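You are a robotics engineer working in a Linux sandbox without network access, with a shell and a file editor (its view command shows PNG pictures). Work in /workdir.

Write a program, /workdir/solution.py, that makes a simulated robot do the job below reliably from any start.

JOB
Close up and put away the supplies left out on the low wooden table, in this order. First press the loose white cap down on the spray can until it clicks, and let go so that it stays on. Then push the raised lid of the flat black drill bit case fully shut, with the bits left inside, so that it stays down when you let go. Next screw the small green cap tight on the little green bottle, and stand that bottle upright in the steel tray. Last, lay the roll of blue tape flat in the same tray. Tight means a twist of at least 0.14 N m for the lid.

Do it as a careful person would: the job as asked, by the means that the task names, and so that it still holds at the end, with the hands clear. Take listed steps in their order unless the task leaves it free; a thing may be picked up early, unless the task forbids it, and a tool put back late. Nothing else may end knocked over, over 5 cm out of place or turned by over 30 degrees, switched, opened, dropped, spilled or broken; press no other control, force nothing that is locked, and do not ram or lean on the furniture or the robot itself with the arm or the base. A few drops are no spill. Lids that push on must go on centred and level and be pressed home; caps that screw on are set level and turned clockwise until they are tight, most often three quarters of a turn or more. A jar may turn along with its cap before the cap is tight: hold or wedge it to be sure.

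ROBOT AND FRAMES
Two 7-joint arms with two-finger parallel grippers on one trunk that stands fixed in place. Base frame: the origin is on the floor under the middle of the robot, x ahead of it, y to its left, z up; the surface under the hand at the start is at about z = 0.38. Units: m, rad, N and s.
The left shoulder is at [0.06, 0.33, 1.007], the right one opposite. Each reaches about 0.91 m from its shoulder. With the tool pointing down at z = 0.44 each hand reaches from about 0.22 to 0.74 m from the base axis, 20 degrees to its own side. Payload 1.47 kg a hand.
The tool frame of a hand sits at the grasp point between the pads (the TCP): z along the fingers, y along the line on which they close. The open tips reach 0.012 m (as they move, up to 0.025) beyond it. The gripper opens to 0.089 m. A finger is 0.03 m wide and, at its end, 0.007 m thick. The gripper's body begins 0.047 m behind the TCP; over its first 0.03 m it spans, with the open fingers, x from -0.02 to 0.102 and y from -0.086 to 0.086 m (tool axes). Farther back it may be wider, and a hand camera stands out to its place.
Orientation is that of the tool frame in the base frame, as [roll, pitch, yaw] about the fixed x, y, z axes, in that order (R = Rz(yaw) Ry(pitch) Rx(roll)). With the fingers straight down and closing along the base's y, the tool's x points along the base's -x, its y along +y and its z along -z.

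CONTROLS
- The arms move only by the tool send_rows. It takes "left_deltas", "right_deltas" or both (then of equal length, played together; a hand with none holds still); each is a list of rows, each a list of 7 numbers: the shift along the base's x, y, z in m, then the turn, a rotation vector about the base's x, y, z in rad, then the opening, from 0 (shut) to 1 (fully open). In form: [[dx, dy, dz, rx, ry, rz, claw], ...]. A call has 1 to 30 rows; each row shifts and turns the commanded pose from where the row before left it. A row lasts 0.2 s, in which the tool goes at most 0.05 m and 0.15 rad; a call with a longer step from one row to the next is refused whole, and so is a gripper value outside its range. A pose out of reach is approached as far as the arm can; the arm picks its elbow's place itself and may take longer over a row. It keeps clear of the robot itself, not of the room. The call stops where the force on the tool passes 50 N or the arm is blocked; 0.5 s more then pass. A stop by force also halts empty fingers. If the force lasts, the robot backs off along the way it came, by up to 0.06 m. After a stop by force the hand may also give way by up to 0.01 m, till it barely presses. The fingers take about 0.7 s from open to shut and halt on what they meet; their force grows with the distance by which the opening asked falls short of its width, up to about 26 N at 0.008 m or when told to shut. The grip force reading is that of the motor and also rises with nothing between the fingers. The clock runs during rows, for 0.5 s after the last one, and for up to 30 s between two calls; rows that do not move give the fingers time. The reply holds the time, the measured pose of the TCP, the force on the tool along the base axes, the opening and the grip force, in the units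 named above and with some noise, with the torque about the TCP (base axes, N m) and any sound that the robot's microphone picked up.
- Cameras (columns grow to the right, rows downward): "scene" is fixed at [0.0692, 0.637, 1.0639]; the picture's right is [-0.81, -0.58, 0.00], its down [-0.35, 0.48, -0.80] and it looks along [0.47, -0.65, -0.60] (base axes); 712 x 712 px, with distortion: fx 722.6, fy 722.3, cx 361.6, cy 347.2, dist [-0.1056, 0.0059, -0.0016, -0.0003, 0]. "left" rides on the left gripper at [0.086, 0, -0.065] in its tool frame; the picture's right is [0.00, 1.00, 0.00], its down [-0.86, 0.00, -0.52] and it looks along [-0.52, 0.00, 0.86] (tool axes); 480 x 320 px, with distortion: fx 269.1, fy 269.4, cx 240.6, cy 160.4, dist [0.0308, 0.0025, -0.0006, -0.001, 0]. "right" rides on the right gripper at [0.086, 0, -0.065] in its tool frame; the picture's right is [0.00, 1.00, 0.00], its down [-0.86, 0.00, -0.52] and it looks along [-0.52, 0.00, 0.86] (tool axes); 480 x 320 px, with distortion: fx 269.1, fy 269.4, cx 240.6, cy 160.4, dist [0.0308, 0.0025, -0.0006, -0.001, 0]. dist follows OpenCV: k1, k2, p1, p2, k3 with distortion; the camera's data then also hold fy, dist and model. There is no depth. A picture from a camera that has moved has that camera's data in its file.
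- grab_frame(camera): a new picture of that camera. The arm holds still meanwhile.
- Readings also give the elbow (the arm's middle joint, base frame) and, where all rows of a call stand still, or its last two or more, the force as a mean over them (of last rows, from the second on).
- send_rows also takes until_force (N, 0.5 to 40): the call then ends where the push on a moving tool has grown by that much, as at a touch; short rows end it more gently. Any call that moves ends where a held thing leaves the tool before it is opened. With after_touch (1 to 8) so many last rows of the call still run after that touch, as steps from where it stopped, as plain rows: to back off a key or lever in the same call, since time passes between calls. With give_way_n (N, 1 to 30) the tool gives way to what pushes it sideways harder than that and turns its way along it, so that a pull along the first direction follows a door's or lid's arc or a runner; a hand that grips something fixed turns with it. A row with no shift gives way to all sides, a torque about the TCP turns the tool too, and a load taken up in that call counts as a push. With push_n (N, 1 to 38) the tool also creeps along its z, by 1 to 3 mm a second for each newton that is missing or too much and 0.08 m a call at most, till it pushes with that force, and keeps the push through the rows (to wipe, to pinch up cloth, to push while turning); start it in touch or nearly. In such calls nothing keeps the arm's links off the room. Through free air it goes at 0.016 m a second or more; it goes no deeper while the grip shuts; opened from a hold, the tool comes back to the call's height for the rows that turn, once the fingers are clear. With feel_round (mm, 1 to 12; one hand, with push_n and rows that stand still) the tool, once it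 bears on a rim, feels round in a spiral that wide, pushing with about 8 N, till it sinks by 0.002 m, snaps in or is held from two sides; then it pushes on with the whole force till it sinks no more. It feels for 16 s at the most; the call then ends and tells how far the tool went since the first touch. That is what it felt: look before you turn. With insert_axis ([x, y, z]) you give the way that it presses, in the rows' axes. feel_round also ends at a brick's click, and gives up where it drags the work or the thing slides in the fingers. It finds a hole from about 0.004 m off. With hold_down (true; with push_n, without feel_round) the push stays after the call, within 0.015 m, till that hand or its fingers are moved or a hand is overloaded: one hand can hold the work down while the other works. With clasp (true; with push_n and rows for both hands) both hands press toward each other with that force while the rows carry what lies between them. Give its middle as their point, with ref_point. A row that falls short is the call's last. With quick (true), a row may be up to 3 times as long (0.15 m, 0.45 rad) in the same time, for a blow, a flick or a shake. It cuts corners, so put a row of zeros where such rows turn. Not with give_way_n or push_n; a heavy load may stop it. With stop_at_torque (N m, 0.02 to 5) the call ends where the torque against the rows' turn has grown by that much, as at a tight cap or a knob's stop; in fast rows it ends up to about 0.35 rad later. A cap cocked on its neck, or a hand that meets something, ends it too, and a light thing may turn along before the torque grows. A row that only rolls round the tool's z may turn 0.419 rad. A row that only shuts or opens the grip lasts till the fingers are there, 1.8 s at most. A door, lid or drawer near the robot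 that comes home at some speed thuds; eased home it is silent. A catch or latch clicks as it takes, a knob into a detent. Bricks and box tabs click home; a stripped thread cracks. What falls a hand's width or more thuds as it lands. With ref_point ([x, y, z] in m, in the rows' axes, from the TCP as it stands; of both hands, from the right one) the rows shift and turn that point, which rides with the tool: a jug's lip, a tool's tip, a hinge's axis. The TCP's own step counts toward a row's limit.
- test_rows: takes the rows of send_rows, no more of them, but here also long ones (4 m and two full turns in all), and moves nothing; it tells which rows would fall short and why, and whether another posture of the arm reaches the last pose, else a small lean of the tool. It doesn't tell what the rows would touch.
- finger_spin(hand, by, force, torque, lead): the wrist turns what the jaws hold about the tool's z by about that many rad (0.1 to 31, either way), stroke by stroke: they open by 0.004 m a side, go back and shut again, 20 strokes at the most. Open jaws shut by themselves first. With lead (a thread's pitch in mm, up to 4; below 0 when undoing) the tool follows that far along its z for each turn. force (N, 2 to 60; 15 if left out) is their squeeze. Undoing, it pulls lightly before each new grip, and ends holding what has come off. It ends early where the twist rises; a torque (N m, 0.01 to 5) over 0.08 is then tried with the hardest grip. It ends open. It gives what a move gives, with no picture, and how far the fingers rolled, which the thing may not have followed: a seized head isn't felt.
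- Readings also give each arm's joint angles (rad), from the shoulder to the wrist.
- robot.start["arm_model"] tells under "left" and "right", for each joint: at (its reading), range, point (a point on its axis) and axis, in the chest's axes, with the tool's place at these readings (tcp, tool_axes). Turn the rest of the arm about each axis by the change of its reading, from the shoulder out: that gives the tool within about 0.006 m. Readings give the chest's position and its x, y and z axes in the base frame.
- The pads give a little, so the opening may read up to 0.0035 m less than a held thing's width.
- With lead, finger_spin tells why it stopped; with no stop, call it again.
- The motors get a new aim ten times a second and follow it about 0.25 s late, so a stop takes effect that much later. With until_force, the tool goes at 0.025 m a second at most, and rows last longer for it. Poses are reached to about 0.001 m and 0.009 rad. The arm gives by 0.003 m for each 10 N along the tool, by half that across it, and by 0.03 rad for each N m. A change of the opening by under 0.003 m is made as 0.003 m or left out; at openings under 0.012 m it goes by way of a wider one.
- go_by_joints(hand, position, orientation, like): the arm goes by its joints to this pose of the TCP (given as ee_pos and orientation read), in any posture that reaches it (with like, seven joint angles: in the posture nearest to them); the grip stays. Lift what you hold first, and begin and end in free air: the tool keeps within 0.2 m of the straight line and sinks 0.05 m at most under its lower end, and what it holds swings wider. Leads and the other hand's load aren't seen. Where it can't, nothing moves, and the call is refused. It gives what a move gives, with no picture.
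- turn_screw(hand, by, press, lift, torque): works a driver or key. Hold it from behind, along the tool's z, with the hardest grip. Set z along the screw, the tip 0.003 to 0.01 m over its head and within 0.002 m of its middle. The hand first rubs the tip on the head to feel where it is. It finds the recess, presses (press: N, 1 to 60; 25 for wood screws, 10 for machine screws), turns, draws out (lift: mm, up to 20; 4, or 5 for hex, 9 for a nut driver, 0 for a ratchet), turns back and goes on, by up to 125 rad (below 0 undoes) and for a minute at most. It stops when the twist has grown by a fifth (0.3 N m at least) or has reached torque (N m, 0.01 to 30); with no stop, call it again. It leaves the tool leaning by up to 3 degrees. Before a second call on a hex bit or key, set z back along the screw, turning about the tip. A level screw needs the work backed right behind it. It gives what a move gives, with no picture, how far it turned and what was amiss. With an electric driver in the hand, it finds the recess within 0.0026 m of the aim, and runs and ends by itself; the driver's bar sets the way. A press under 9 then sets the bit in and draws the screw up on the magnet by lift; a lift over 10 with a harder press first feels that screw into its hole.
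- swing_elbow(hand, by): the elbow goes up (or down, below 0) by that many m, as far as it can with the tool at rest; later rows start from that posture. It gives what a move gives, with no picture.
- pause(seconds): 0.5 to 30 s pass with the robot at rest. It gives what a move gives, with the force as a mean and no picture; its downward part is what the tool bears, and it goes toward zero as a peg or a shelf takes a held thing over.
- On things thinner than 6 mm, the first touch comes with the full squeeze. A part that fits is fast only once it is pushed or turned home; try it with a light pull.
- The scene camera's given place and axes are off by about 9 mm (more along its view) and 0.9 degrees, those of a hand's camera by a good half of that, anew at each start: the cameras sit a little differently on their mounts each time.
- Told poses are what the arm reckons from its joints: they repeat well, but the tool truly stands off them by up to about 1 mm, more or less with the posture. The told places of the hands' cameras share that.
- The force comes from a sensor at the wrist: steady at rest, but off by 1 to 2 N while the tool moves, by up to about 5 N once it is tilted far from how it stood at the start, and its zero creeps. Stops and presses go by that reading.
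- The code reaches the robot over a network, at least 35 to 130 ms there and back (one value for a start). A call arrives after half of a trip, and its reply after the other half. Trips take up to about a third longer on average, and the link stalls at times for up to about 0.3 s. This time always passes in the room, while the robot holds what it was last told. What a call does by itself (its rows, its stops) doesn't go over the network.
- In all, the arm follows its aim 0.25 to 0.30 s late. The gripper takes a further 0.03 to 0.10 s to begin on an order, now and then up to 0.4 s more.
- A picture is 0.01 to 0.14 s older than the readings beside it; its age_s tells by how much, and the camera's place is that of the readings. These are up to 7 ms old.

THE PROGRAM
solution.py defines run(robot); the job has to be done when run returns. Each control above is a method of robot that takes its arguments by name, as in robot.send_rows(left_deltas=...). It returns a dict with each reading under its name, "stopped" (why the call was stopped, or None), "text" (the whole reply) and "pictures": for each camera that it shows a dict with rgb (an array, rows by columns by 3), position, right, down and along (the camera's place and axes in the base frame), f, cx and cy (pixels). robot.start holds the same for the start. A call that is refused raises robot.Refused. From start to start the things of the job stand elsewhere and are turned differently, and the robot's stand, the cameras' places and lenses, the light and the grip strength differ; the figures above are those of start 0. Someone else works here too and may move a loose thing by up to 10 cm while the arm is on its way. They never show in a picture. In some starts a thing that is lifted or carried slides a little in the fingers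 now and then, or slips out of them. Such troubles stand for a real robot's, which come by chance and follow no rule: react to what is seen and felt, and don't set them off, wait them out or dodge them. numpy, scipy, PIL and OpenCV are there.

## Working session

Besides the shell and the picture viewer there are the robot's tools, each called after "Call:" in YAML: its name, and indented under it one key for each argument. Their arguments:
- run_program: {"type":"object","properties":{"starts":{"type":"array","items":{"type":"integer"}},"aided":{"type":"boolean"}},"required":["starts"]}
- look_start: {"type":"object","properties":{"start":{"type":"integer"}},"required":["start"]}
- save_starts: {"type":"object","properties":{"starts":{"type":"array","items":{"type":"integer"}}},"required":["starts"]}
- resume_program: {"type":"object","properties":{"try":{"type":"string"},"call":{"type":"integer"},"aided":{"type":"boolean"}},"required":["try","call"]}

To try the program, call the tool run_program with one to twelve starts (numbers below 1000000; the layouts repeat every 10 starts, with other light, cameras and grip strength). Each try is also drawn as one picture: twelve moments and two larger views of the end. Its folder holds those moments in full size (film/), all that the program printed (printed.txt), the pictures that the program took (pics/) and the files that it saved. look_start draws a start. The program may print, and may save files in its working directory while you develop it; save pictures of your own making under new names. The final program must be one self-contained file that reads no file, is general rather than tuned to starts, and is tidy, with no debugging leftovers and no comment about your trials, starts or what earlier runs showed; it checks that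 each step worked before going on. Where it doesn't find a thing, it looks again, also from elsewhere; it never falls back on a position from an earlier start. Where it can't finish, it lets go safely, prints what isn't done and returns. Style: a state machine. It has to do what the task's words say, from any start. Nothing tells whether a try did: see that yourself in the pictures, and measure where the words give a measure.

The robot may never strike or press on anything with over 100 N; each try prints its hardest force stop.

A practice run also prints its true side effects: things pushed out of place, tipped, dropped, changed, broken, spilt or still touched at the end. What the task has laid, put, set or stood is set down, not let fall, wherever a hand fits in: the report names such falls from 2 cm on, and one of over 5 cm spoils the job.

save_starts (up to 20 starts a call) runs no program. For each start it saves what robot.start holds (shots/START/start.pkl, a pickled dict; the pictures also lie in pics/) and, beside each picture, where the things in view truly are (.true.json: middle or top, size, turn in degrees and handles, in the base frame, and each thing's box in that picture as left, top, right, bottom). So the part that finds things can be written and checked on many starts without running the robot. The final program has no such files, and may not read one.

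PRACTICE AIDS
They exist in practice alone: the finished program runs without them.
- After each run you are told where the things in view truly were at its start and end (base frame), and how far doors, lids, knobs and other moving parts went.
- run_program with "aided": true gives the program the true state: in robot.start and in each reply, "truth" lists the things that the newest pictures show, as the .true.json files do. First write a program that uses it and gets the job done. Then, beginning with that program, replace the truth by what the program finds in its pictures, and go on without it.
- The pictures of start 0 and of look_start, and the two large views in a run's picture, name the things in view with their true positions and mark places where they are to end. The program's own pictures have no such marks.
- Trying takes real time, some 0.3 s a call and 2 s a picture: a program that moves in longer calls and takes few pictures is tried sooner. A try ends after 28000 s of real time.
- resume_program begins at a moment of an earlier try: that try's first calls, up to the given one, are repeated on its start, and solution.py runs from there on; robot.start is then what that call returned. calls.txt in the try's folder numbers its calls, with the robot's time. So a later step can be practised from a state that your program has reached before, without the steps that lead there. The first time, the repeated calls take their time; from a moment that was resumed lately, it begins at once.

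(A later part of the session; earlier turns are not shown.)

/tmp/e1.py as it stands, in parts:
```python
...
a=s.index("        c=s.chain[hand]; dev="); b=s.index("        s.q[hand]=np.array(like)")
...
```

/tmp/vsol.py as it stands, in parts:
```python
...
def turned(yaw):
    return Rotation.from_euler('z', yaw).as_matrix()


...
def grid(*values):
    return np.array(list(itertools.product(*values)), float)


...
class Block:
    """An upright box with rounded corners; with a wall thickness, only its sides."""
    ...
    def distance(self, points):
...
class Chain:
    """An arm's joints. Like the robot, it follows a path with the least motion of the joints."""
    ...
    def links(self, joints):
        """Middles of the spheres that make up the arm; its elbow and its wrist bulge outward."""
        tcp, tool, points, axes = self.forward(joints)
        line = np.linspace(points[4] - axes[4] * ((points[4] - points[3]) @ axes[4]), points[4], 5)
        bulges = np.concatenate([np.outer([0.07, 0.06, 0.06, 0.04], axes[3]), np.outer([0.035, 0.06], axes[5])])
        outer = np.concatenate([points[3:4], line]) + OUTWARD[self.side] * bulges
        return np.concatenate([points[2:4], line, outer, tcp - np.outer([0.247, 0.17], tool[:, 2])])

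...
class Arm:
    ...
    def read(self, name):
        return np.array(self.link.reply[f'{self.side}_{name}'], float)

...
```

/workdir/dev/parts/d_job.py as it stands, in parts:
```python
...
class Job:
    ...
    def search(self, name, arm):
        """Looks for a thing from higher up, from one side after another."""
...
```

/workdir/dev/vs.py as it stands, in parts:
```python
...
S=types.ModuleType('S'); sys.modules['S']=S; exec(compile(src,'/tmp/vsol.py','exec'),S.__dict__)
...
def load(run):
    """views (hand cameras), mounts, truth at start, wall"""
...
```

```bash
cd /workdir; ls shots | head -30 | tr '\n' ' '; python3 - <<'EOF'
import cv2,numpy as np,glob
ims=[]
for k in range(10):
    f=glob.glob(f'/workdir/shots/{k}/pics/*scene.png')
    im=cv2.resize(cv2.imread(f[0]),(380,380)); im=np.uint8(255*(im/255)**.65); cv2.putText(im,str(k),(5,20),0,.7,(0,255,255),2); ims.append(im)
cv2.imwrite('/workdir/pics/m0.png',np.vstack([np.hstack(ims[:5]),np.hstack(ims[5:])]))
EOF
ls /workdir/runs/055_start410/film; python3 -c "
import json,glob
for f in sorted(glob.glob('/workdir/shots/[0-9]/pics/*.true.json')):
    d=json.load(open(f)); d=d if isinstance(d,list) else d.get('things',d)
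    print(f[15:],[ (t['name'],t.get('centre')) for t in d if t['name'] not in ('lid','spray can','drill bit','drill bit case','drill bit case lid','empty oil bottle','insulating tape','parts tray','job sheet','bolt dish')])
"
```

```text
0 1 10 109 11 119 12 129 13 139 14 149 15 159 16 169 17 179 18 189 19 199 2 200 201 202 203 204 205 206 00_109s.png
01_115s.png
02_122s.png
03_132s.png
04_139s.png
05_149s.png
06_189s.png
07_200s.png
08_220s.png
09_234s.png
10_247s.png
11_257s.png
0/pics/000_left.true.json []
0/pics/000_right.true.json []
0/pics/000_scene.true.json []
1/pics/000_left.true.json [('box bolt', [0.265, -0.038, 0.39])]
1/pics/000_right.true.json [('box bolt', [0.265, -0.038, 0.39])]
1/pics/000_scene.true.json [('box bolt', [0.265, -0.038, 0.39])]
2/pics/000_left.true.json [('box bolt', [0.447, -0.027, 0.39]), ('box bolt', [0.397, -0.03, 0.39])]
2/pics/000_right.true.json [('box bolt', [0.447, -0.027, 0.39]), ('box bolt', [0.397, -0.03, 0.39])]
2/pics/000_scene.true.json [('box bolt', [0.447, -0.027, 0.39]), ('box bolt', [0.397, -0.03, 0.39])]
3/pics/000_left.true.json [('box bolt', [0.459, -0.082, 0.39]), ('box bolt', [0.445, -0.034, 0.39])]
3/pics/000_right.true.json [('box bolt', [0.459, -0.082, 0.39]), ('box bolt', [0.445, -0.034, 0.39])]
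3/pics/000_scene.true.json [('box bolt', [0.459, -0.082, 0.39]), ('box bolt', [0.445, -0.034, 0.39])]
4/pics/000_left.true.json [('box bolt', [0.388, 0.021, 0.39]), ('box bolt', [0.379, 0.07, 0.39])]
4/pics/000_right.true.json [('box bolt', [0.388, 0.021, 0.39]), ('box bolt', [0.379, 0.07, 0.39])]
4/pics/000_scene.true.json [('box bolt', [0.388, 0.021, 0.39]), ('box bolt', [0.379, 0.07, 0.39])]
5/pics/000_left.true.json [('box bolt', [0.317, -0.006, 0.39]), ('box bolt', [0.314, 0.044, 0.39])]
5/pics/000_right.true.json [('box bolt', [0.317, -0.006, 0.39]), ('box bolt', [0.314, 0.044, 0.39])]
5/pics/000_scene.true.json [('box bolt', [0.317, -0.006, 0.39]), ('box bolt', [0.314, 0.044, 0.39])]
6/pics/000_left.true.json [('box bolt', [0.331, -0.03, 0.39]), ('box bolt', [0.332, 0.02, 0.39])]
6/pics/000_right.true.json [('box bolt', [0.331, -0.03, 0.39]), ('box bolt', [0.332, 0.02, 0.39])]
6/pics/000_scene.true.json [('box bolt', [0.331, -0.03, 0.39]), ('box bolt', [0.332, 0.02, 0.39])]
7/pics/000_left.true.json [('box bolt', [0.327, 0.051, 0.39]), ('box bolt', [0.335, 0.101, 0.39])]
7/pics/000_right.true.json [('box bolt', [0.327, 0.051, 0.39]), ('box bolt', [0.335, 0.101, 0.39])]
7/pics/000_scene.true.json [('box bolt', [0.327, 0.051, 0.39]), ('box bolt', [0.335, 0.101, 0.39])]
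8/pics/000_left.true.json [('box bolt', [0.372, -0.291, 0.39]), ('box bolt', [0.331, -0.263, 0.39])]
8/pics/000_right.true.json [('box bolt', [0.372, -0.291, 0.39]), ('box bolt', [0.331, -0.263, 0.39])]
8/pics/000_scene.true.json [('box bolt', [0.372, -0.291, 0.39]), ('box bolt', [0.331, -0.263, 0.39])]
9/pics/000_left.true.json []
9/pics/000_right.true.json []
9/pics/000_scene.true.json []
```

View /workdir/pics/m0.png

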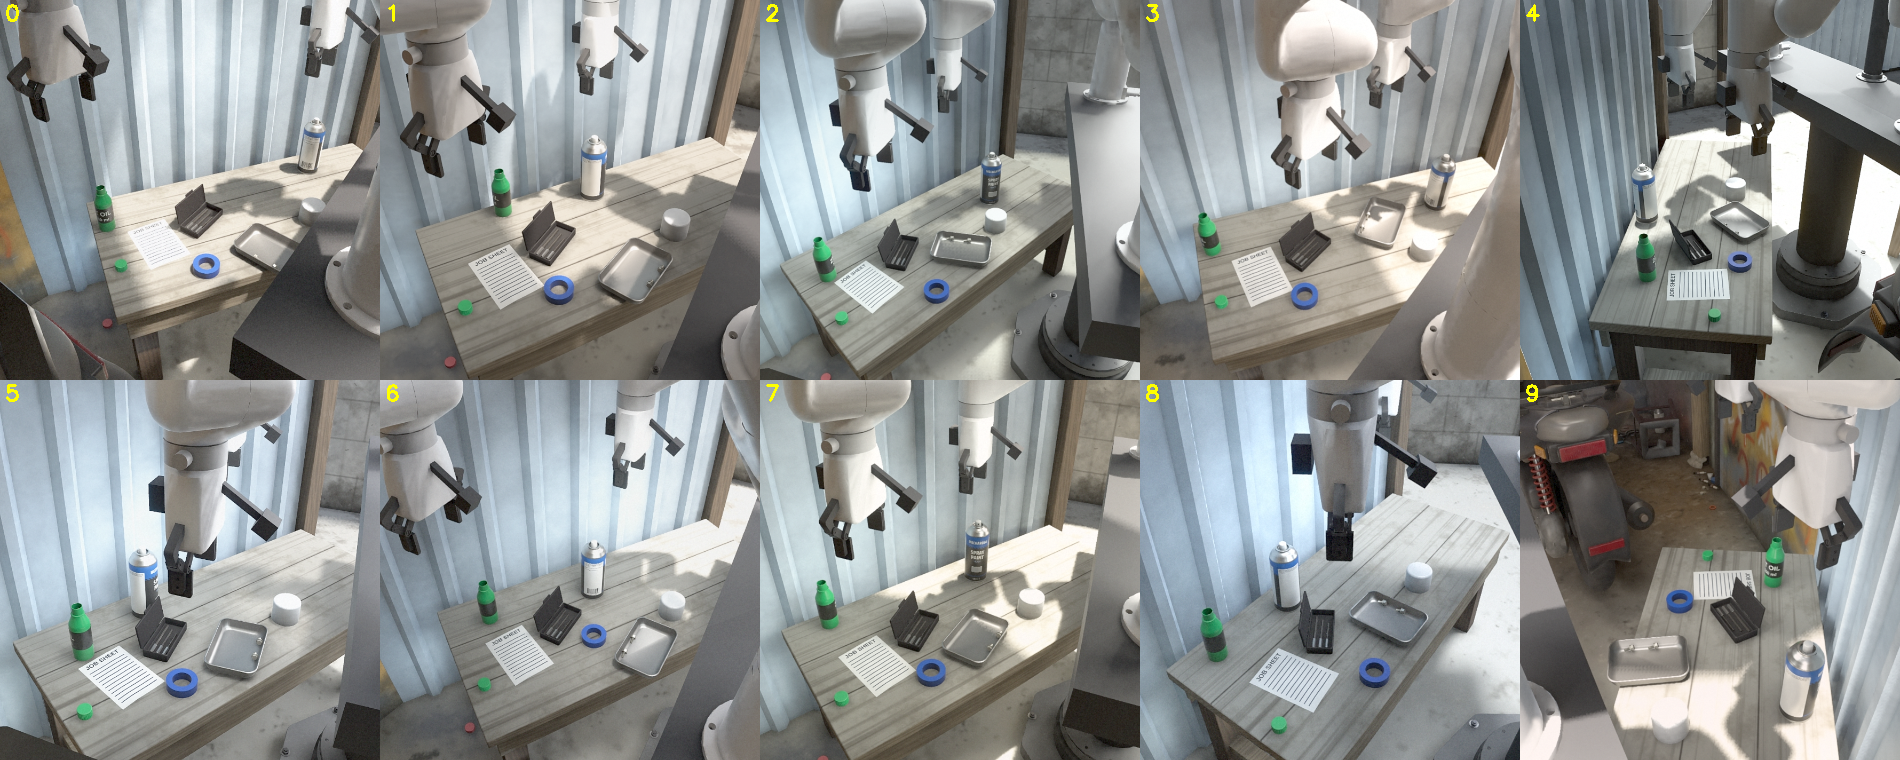

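```bash
cd /workdir/dev; cat > t40.py <<'EOF'
import re,glob,pickle,os
from vs import *
st=pickle.load(open('/workdir/shots/0/start.pkl','rb'))
ch=S.Chain('left',st['arm_model']['left'],st['chest position'])
def frame(wall): 
    R=S.turned(wall[0]); return lambda p:np.column_stack([wall[1]-(p@R)[:,0],(p@R)[:,1],p[:,2]])
f=frame((-0.57,0.633))
print(f(ch.links(np.array([-0.8,1.6,0.6,1.7,-0.2,0.4,-2.1]))))
print('things',f(np.array([[.7,.169,.38],[.57,.25,.38],[.383,-.396,.38],[.28,-.17,.38],[0,0,0],[.06,.33,1.007]])))
for log in sorted(glob.glob('/workdir/runs/05[2]_*/log.txt')+glob.glob('/workdir/runs/049_*/log.txt')):
    t=open(log).read()
    w=re.findall(r'wall \(np.float32\([^)]*\), \(np.float64\(([^)]*)\), np.float64\(([^)]*)\)',t); wall=tuple(map(float,w[1] if len(w)>1 else w[0])); f=frame(wall)
    g=re.search(r'SEE green cap reach 0.65 \[ ?(\S+) +(\S+)',t); gu=f(np.array([[float(g[1]),float(g[2]),0]]))[0]
    Q=[np.array(eval(q)) for q in re.findall(r'^    l .* q (\[[^]]*\])',t,re.M)]
    P=np.concatenate([f(ch.links(q)) for q in Q]); P[:,1]-=gu[1]
    print(log[14:26],'green',gu[:2].round(2),'lowest link z beyond u=',[(u,round(float(P[P[:,1]>u][:,2].min(initial=9)),2)) for u in(-0.1,-.05,0,.05,.1,.15)])
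EOF
python3 t40.py; python3 - <<'EOF'
import cv2,numpy as np,glob,json
im=cv2.imread('/workdir/shots/9/pics/000_scene.png'); im2=cv2.imread('/workdir/runs/055_start410/film/02_122s.png'); print(im.shape,im2.shape)
im2=cv2.resize(im2,(712,712))
cv2.imwrite('/workdir/pics/m0.png',np.uint8(255*(np.hstack([im,im2])/255)**.55))
print(open('/workdir/shots/9/pics/000_scene.json').read())
EOF
```

```text
[[0.7021 0.5972 0.9984]
 [0.6733 0.59   0.9551]
 [0.6525 0.664  0.9447]
 [0.6081 0.6416 0.8749]
 [0.5637 0.6193 0.8052]
 [0.5193 0.5969 0.7354]
 [0.475  0.5745 0.6657]
 [0.7301 0.6004 0.9156]
 [0.7012 0.6729 0.9108]
 [0.6568 0.6505 0.8411]
 [0.5962 0.6252 0.7826]
 [0.5453 0.6086 0.7151]
 [0.5195 0.5946 0.6309]
 [0.43   0.6302 0.6404]
 [0.406  0.5846 0.5832]]
things [[ 0.1349  0.52    0.38  ]
 [ 0.288   0.5181  0.38  ]
 [ 0.0969 -0.1267  0.38  ]
 [ 0.3055  0.008   0.38  ]
 [ 0.633   0.      0.    ]
 [ 0.7606  0.3102  1.007 ]]
049_start300 green [0.29 0.52] lowest link z beyond u= [(-0.1, 0.9), (-0.05, 0.91), (0, 0.98), (0.05, 9.0), (0.1, 9.0), (0.15, 9.0)]
049_start301 green [0.29 0.52] lowest link z beyond u= [(-0.1, 0.57), (-0.05, 0.57), (0, 0.59), (0.05, 0.65), (0.1, 1.08), (0.15, 9.0)]
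049_start302 green [0.29 0.59] lowest link z beyond u= [(-0.1, 0.58), (-0.05, 0.58), (0, 0.65), (0.05, 9.0), (0.1, 9.0), (0.15, 9.0)]
049_start303 green [0.29 0.6 ] lowest link z beyond u= [(-0.1, 0.58), (-0.05, 0.58), (0, 0.58), (0.05, 0.67), (0.1, 9.0), (0.15, 9.0)]
049_start304 green [0.29 0.56] lowest link z beyond u= [(-0.1, 0.6), (-0.05, 0.6), (0, 0.6), (0.05, 0.67), (0.1, 1.08), (0.15, 9.0)]
049_start305 green [0.29 0.56] lowest link z beyond u= [(-0.1, 0.59), (-0.05, 0.59), (0, 0.59), (0.05, 9.0), (0.1, 9.0), (0.15, 9.0)]
049_start306 green [0.29 0.52] lowest link z beyond u= [(-0.1, 0.58), (-0.05, 0.58), (0, 0.58), (0.05, 0.66), (0.1, 0.88), (0.15, 1.08)]
049_start307 green [0.29 0.6 ] lowest link z beyond u= [(-0.1, 0.59), (-0.05, 0.59), (0, 0.59), (0.05, 0.66), (0.1, 9.0), (0.15, 9.0)]
049_start308 green [0.29 0.35] lowest link z beyond u= [(-0.1, 0.57), (-0.05, 0.57), (0, 0.65), (0.05, 0.86), (0.1, 0.88), (0.15, 0.96)]
049_start309 green [0.29 0.52] lowest link z beyond u= [(-0.1, 0.59), (-0.05, 0.59), (0, 0.59), (0.05, 0.67), (0.1, 0.88), (0.15, 1.08)]
049_start313 green [0.29 0.6 ] lowest link z beyond u= [(-0.1, 0.57), (-0.05, 0.57), (0, 0.59), (0.05, 0.66), (0.1, 9.0), (0.15, 9.0)]
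049_start318 green [0.29 0.35] lowest link z beyond u= [(-0.1, 0.57), (-0.05, 0.57), (0, 0.57), (0.05, 0.65), (0.1, 0.86), (0.15, 0.99)]
052_start300 green [0.29 0.52] lowest link z beyond u= [(-0.1, 0.59), (-0.05, 0.59), (0, 0.59), (0.05, 0.67), (0.1, 9.0), (0.15, 9.0)]
052_start310 green [0.29 0.52] lowest link z beyond u= [(-0.1, 0.58), (-0.05, 0.58), (0, 0.58), (0.05, 0.67), (0.1, 9.0), (0.15, 9.0)]
052_start311 green [0.29 0.52] lowest link z beyond u= [(-0.1, 0.57), (-0.05, 0.57), (0, 0.59), (0.05, 0.65), (0.1, 1.02), (0.15, 9.0)]
052_start312 green [0.29 0.59] lowest link z beyond u= [(-0.1, 0.59), (-0.05, 0.59), (0, 0.66), (0.05, 9.0), (0.1, 9.0), (0.15, 9.0)]
052_start314 green [0.29 0.56] lowest link z beyond u= [(-0.1, 0.59), (-0.05, 0.59), (0, 0.59), (0.05, 0.67), (0.1, 1.08), (0.15, 9.0)]
052_start315 green [0.29 0.56] lowest link z beyond u= [(-0.1, 0.57), (-0.05, 0.57), (0, 0.64), (0.05, 9.0), (0.1, 9.0), (0.15, 9.0)]
052_start316 green [0.29 0.52] lowest link z beyond u= [(-0.1, 0.59), (-0.05, 0.59), (0, 0.59), (0.05, 0.66), (0.1, 0.88), (0.15, 1.08)]
052_start317 green [0.29 0.6 ] lowest link z beyond u= [(-0.1, 0.6), (-0.05, 0.6), (0, 0.63), (0.05, 0.7), (0.1, 9.0), (0.15, 9.0)]
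052_start319 green [0.29 0.52] lowest link z beyond u= [(-0.1, 0.59), (-0.05, 0.59), (0, 0.59), (0.05, 0.66), (0.1, 0.89), (0.15, 1.08)]
052_start320 green [0.29 0.52] lowest link z beyond u= [(-0.1, 0.59), (-0.05, 0.59), (0, 0.59), (0.05, 0.66), (0.1, 9.0), (0.15, 9.0)]
052_start323 green [0.29 0.6 ] lowest link z beyond u= [(-0.1, 0.6), (-0.05, 0.6), (0, 0.6), (0.05, 0.67), (0.1, 9.0), (0.15, 9.0)]
052_start328 green [0.29 0.35] lowest link z beyond u= [(-0.1, 0.57), (-0.05, 0.57), (0, 0.57), (0.05, 0.65), (0.1, 0.86), (0.15, 0.89)]
(712, 712, 3) (400, 640, 3)
{"position": [0.1439, -0.6072, 1.1055], "right": [0.882, -0.4713, 0.0], "down": [-0.2836, -0.5309, -0.7986], "along": [0.3763, 0.7043, -0.6019], "f": 851.7, "cx": 361.6, "cy": 347.2, "fy": 851.4, "dist": [-0.1056, 0.0059, -0.0016, -0.0003, 0], "model": "radial", "age_s": 0.122}
```

View /workdir/pics/m0.png

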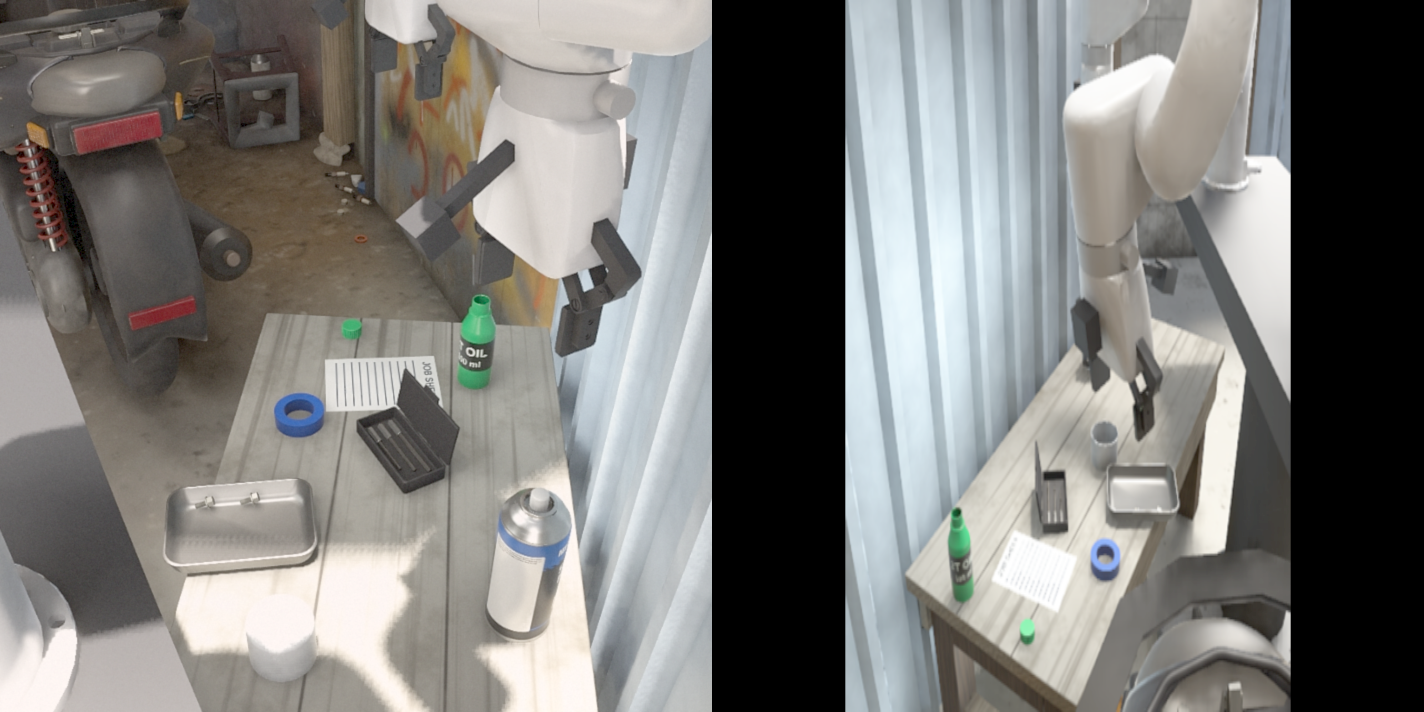

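```bash
cd /workdir/dev; cat > t41.py <<'EOF'
import re,glob,pickle,os,json
from vs import *
W={}
for log in sorted(glob.glob('/workdir/runs/049_*/log.txt')):
    t=open(log).read(); k=int(log.split('start')[1][:3])%10
    w=re.findall(r'wall \(np.float32\([^)]*\), \(np.float64\(([^)]*)\), np.float64\(([^)]*)\)',t); wall=tuple(map(float,w[1] if len(w)>1 else w[0]))
    g=re.search(r'SEE green cap reach 0.65 \[ ?(\S+) +(\S+)',t); W[k]=(wall,(np.array([float(g[1]),float(g[2]),0])@S.turned(wall[0]))[1])
def box(wall,u):
    P=S.grid([wall[1]-.45,wall[1]-.85],[u+.1,u+.6],[.2,.85])@S.turned(wall[0]).T
    return [np.linspace(P[i],P[j],40) for i in range(8) for j in range(i) if bin(i^j).count('1')==1]
ims=[]
files=[f for f in sorted(glob.glob('/workdir/shots/*/pics/000_scene.json'))]
for f in files:
    k=int(f.split('/')[3]); c=json.load(open(f)); wall,u=W[k%10]
    A=np.array([c['right'],c['down'],c['along']]); K=np.array([[c['f'],0,c['cx']],[0,c['fy'],c['cy']],[0,0,1]])
    im=cv2.undistort(cv2.imread(f[:-4]+'png'),K,np.array(c['dist'])); im=np.uint8(255*(im/255)**.55)
    n=0
    for L in box(wall,u):
        q=(L-c['position'])@A.T; q=q[q[:,2]>.05]; p=(q@K.T)[:,:2]/q[:,2:]
        for x in p:
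            if 0<x[0]<712 and 0<x[1]<712: cv2.circle(im,np.int32(x),3,(0,0,255),-1); n+=1
    ims.append((n,k,im))
ims.sort(key=lambda a:-a[0]); seen={}; 
for n,k,im in ims: seen.setdefault(k%10,(n,k,im))
L=sorted(seen.values(),key=lambda a:-a[0])[:4]; print([(n,k) for n,k,_ in L])
cv2.imwrite('/workdir/pics/m0.png',np.hstack([cv2.resize(im,(480,480)) for *_,im in L]))
st=pickle.load(open('/workdir/shots/0/start.pkl','rb')); ch=S.Chain('left',st['arm_model']['left'],st['chest position'])
for log in sorted(glob.glob('/workdir/runs/05[25]_*/log.txt')+glob.glob('/workdir/runs/049_*/log.txt')):
    t=open(log).read(); k=int(log.split('start')[1][:3])%10; wall,u=W[k]
    B=S.Block(S.turned(wall[0])@[wall[1]-.65,u+.35,0],(.2,.25,.85),wall[0])
    Q=[np.array(eval(q)) for q in re.findall(r'^    l .* q (\[[^]]*\])',t,re.M)]
    G=np.array([B.distance(ch.links(q)).min()-.052 for q in Q]); print(log[14:26],G.min().round(3),Q[G.argmin()],end=' | ')
EOF
python3 t41.py
```

```text
[(402, 207), (333, 10), (290, 205), (278, 13)]
049_start300 0.095 [-0.5 -0.1  0.4  2.8  0.1  0.4 -2.6] | 049_start301 0.002 [-0.1  1.5  0.2  1.4 -0.8  0.3 -2.6] | 049_start302 0.054 [-0.1  1.6  0.2  1.2 -0.4  0.4 -2.8] | 049_start303 0.036 [-0.3  1.3  0.2  1.7 -0.6  0.3 -2.6] | 049_start304 0.014 [-0.2  1.5  0.2  1.4 -0.7  0.2 -2.3] | 049_start305 0.042 [-0.4  0.4  0.2  2.5 -0.3  0.2 -1.2] | 049_start306 -0.026 [-0.6  0.8  0.5  2.2 -0.9  0.5  0.9] | 049_start307 0.039 [-0.3  0.8  0.2  2.  -0.4  0.4 -2.7] | 049_start308 -0.022 [ 0.1  1.6  0.9  1.4 -1.4  0.9  1.9] | 049_start309 -0.023 [-1.   1.1  0.9  2.1 -1.4  0.8  1.1] | 049_start313 0.036 [-0.2  1.5  0.1  1.5 -0.5  0.2 -2.7] | 049_start318 -0.039 [ 0.3  1.7  0.2  1.  -0.4  0.5 -2.9] | 052_start300 0.004 [-0.1  1.5  0.2  1.4 -0.7  0.3 -2.4] | 052_start310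 0.016 [-0.1  1.3  0.2  1.6 -0.6  0.3 -2.4] | 052_start311 0.002 [-0.1  1.5  0.2  1.4 -0.8  0.3 -2.6] | 052_start312 0.036 [-0.2  1.6  0.3  1.2 -0.6  0.4 -2.7] | 052_start314 0.014 [-0.2  1.5  0.2  1.4 -0.7  0.3 -2.6] | 052_start315 0.069 [-0.2  0.4  0.1  2.5 -0.2  0.2 -1.2] | 052_start316 -0.026 [-0.6  0.8  0.5  2.2 -0.9  0.5  0.9] | 052_start317 0.027 [-0.3  1.4  0.2  1.5 -0.6  0.2 -2.6] | 052_start319 -0.027 [-0.6  0.8  0.5  2.2 -0.9  0.5  0.9] | 052_start320 0.022 [ 0.   1.5  0.1  1.4 -0.4  0.2 -2.6] | 052_start323 0.025 [-0.3  1.5  0.2  1.4 -0.7  0.2 -2.6] | 052_start328 -0.039 [ 0.3  1.7  0.2  1.  -0.4  0.5 -2.7] | 055_start410 -0.087 [-0.9  1.6  0.7  1.6 -0.2  0.5 -2.1] | 
```

View /workdir/pics/m0.png

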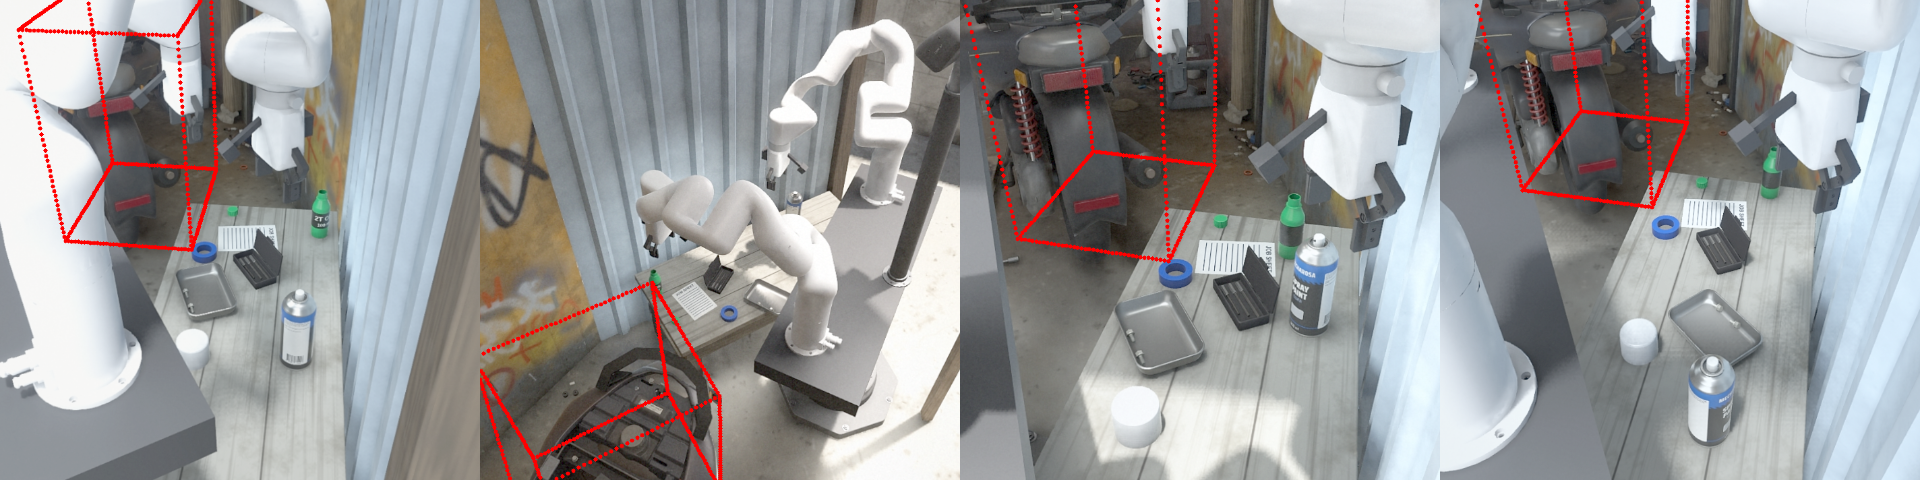

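```bash
cd /workdir/dev; cat > t42.py <<'EOF'
exec(open('t41.py').read().split('def box')[0])
def cam(k):
    c=json.load(open(f'/workdir/shots/{k}/pics/000_scene.json'))
    A=np.array([c['right'],c['down'],c['along']]); K=np.array([[c['f'],0,c['cx']],[0,c['fy'],c['cy']],[0,0,1]])
    im=cv2.undistort(cv2.imread(f'/workdir/shots/{k}/pics/000_scene.png'),K,np.array(c['dist'])); return np.uint8(255*(im/255)**.5),A,K,np.array(c['position'])
def world(k,d,u,z):
    wall,g=W[k%10]; return np.stack(np.broadcast_arrays(wall[1]-d,g+u,z),-1)@S.turned(wall[0]).T
# plane sweep: rectify the views on z planes
ks=[10,205,13,9]
rows=[]
d,u=np.meshgrid(np.arange(.9,.3,-.002),np.arange(.5,-.05,-.002))
for z in (.72,.78,.84):
    row=[]
    for k in ks:
        im,A,K,p=cam(k); q=(world(k,d,u,z)-p)@A.T@K.T; px=np.float32(q[...,:2]/q[...,2:]); r=cv2.remap(im,px,None,cv2.INTER_LINEAR)
        for j in range(0,300,50): cv2.line(r,(j,0),(j,275),(0,255,255),1); cv2.line(r,(0,j),(300,j),(0,255,255),1)
        row.append(r)
    rows.append(np.hstack(row))
cv2.imwrite('/workdir/pics/m0.png',np.vstack(rows))
for k in ks: print(k,cam(k)[3])
EOF
python3 t42.py
```

```text
10 [-0.1682  1.2382  2.1639]
205 [ 0.2022 -0.6153  1.0609]
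13 [ 0.1467 -0.6358  1.1472]
9 [ 0.1439 -0.6072  1.1055]
```

View /workdir/pics/m0.png

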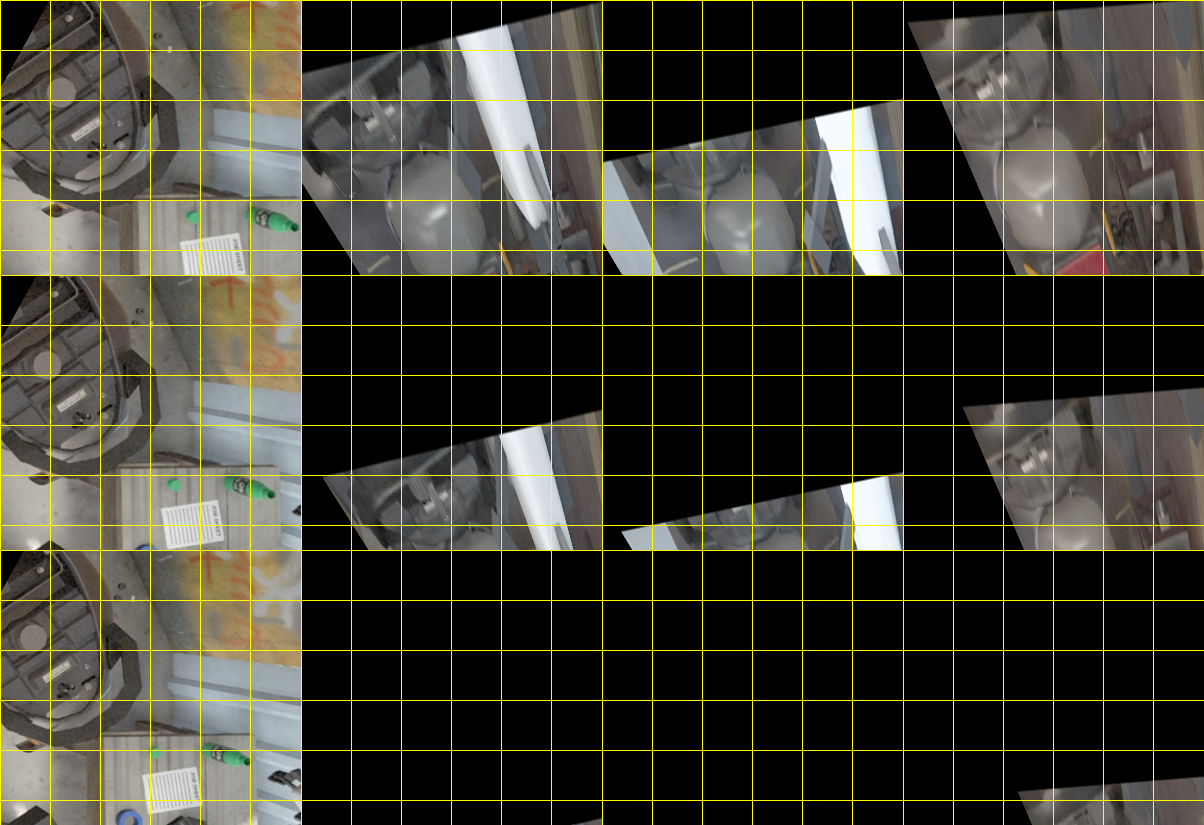

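```bash
cd /workdir/dev; cat > t43.py <<'EOF'
exec(open('t41.py').read().split('def box')[0])
st=pickle.load(open('/workdir/shots/0/start.pkl','rb')); ch=S.Chain('left',st['arm_model']['left'],st['chest position'])
out=[]
for log in sorted(glob.glob('/workdir/runs/0[345]*/log.txt')):
    t=open(log).read(); k=int(log.split('start')[1].split('/')[0])%10; wall,u=W[k]
    B=S.Block(S.turned(wall[0])@[wall[1]-.83,u+.6,0],(.3,.5,.83),wall[0],0.1)
    Q=[np.array(eval(q)) for q in re.findall(r'^    l .* q (\[[^]]*\])',t,re.M)]
    if not Q: continue
    G=np.array([B.distance(ch.links(q)).min()-.052 for q in Q]); out.append((G.min().round(3),log[14:26],Q[G.argmin()].tolist(),'leant' in t))
for o in sorted(out)[:25]: print(o)
print(len(out),[o for o in out if o[3]])
EOF
python3 t43.py; grep -l "leant\|blocked" /workdir/runs/*/log.txt /workdir/runs/*/printed.txt; grep -h "leant" /workdir/runs/055*/log.txt | head -2
```

```text
(np.float64(-0.084), '055_start410', [-0.9, 1.6, 0.7, 1.6, -0.2, 0.5, -2.1], True)
(np.float64(-0.007), '048_start188', [0.0, 1.7, 1.0, 1.3, -1.2, 1.0, 1.6], False)
(np.float64(0.011), '038_start98/', [-0.1, 1.5, 0.8, 1.6, -1.5, 0.8, 2.1], False)
(np.float64(0.013), '041_start108', [0.3, 1.7, 0.2, 1.0, -0.5, 0.5, -2.8], False)
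(np.float64(0.013), '049_start318', [0.3, 1.7, 0.2, 1.0, -0.4, 0.5, -2.9], False)
(np.float64(0.013), '052_start328', [0.3, 1.7, 0.2, 1.0, -0.4, 0.5, -2.7], False)
(np.float64(0.022), '042_start118', [-0.0, 1.5, 0.8, 1.6, -1.5, 0.8, 1.3], False)
(np.float64(0.029), '049_start308', [0.1, 1.6, 0.9, 1.4, -1.4, 0.9, 1.9], False)
(np.float64(0.031), '036_start78/', [0.3, 1.7, 0.9, 0.8, -1.2, 1.0, 1.6], False)
(np.float64(0.031), '038_start78/', [0.3, 1.7, 0.9, 0.8, -1.2, 1.0, 1.6], False)
(np.float64(0.031), '038_start88/', [0.4, 1.7, 0.2, 1.0, -0.4, 0.5, -2.3], False)
(np.float64(0.031), '047_start168', [0.4, 1.7, 0.2, 1.0, -0.4, 0.5, -2.5], False)
(np.float64(0.041), '047_start172', [-1.1, 1.1, 0.9, 2.1, -1.4, 0.8, 0.9], False)
(np.float64(0.049), '042_start116', [-0.3, 0.7, 0.2, 2.2, -0.4, 0.3, 0.6], False)
(np.float64(0.049), '046_start146', [-0.2, 1.5, 0.3, 1.5, -0.9, 0.3, -2.4], False)
(np.float64(0.049), '049_start306', [-0.3, 0.7, 0.2, 2.2, -0.4, 0.3, 0.6], False)
(np.float64(0.049), '052_start316', [-0.3, 0.7, 0.2, 2.2, -0.4, 0.3, 0.6], False)
(np.float64(0.055), '036_start76/', [-0.6, 0.8, 0.5, 2.2, -0.9, 0.4, 0.7], False)
(np.float64(0.055), '043_start136', [-0.6, 0.8, 0.5, 2.2, -0.9, 0.5, 0.9], False)
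(np.float64(0.056), '047_start171', [-0.6, 0.8, 0.5, 2.2, -0.9, 0.5, 1.0], False)
(np.float64(0.057), '047_start170', [-0.6, 0.8, 0.5, 2.2, -0.9, 0.5, 0.6], False)
(np.float64(0.059), '052_start319', [-0.6, 0.8, 0.5, 2.2, -0.9, 0.5, 0.9], False)
(np.float64(0.062), '039_start108', [0.3, 1.5, 0.2, 1.2, -0.5, 0.5, -2.8], False)
(np.float64(0.062), '049_start309', [-1.0, 1.1, 0.9, 2.1, -1.4, 0.8, 1.1], False)
(np.float64(0.067), '043_start134', [-0.3, 1.4, 0.2, 1.5, -0.9, 0.3, -2.4], False)
121 [(np.float64(-0.084), '055_start410', [-0.9, 1.6, 0.7, 1.6, -0.2, 0.5, -2.1], True)]
/workdir/runs/015_start4/log.txt
/workdir/runs/018_start27/log.txt
/workdir/runs/020_start27/log.txt
/workdir/runs/025_start48/log.txt
/workdir/runs/055_start410/log.txt
/workdir/runs/014_start5/printed.txt
/workdir/runs/019_start27/printed.txt
    l 240.2 [0.4874, 0.2608, 0.4481] yaw 1.49 tilt 0.73 F [0.7, 0.4, 0.0] Tz -0.08 o 0.0579 q [-0.8, 1.6, 0.6, 1.7, -0.2, 0.4, -2.1] the left forearm leant on something, up to 25 N stopped in row 9 (left hand): the arm was blocked (forearm on something outside); the commanded pose is now the measured one
    r 241.0 [0.3915, -0.319, 0.7804] yaw -0.52 tilt 0.01 F [0.3, 0.1, -0.7] Tz 0.01 o 0.089 q [-0.4, -0.1, 0.4, 2.7, 0.1, 0.4, -2.6] the left forearm leant on something, up to 16 N
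```

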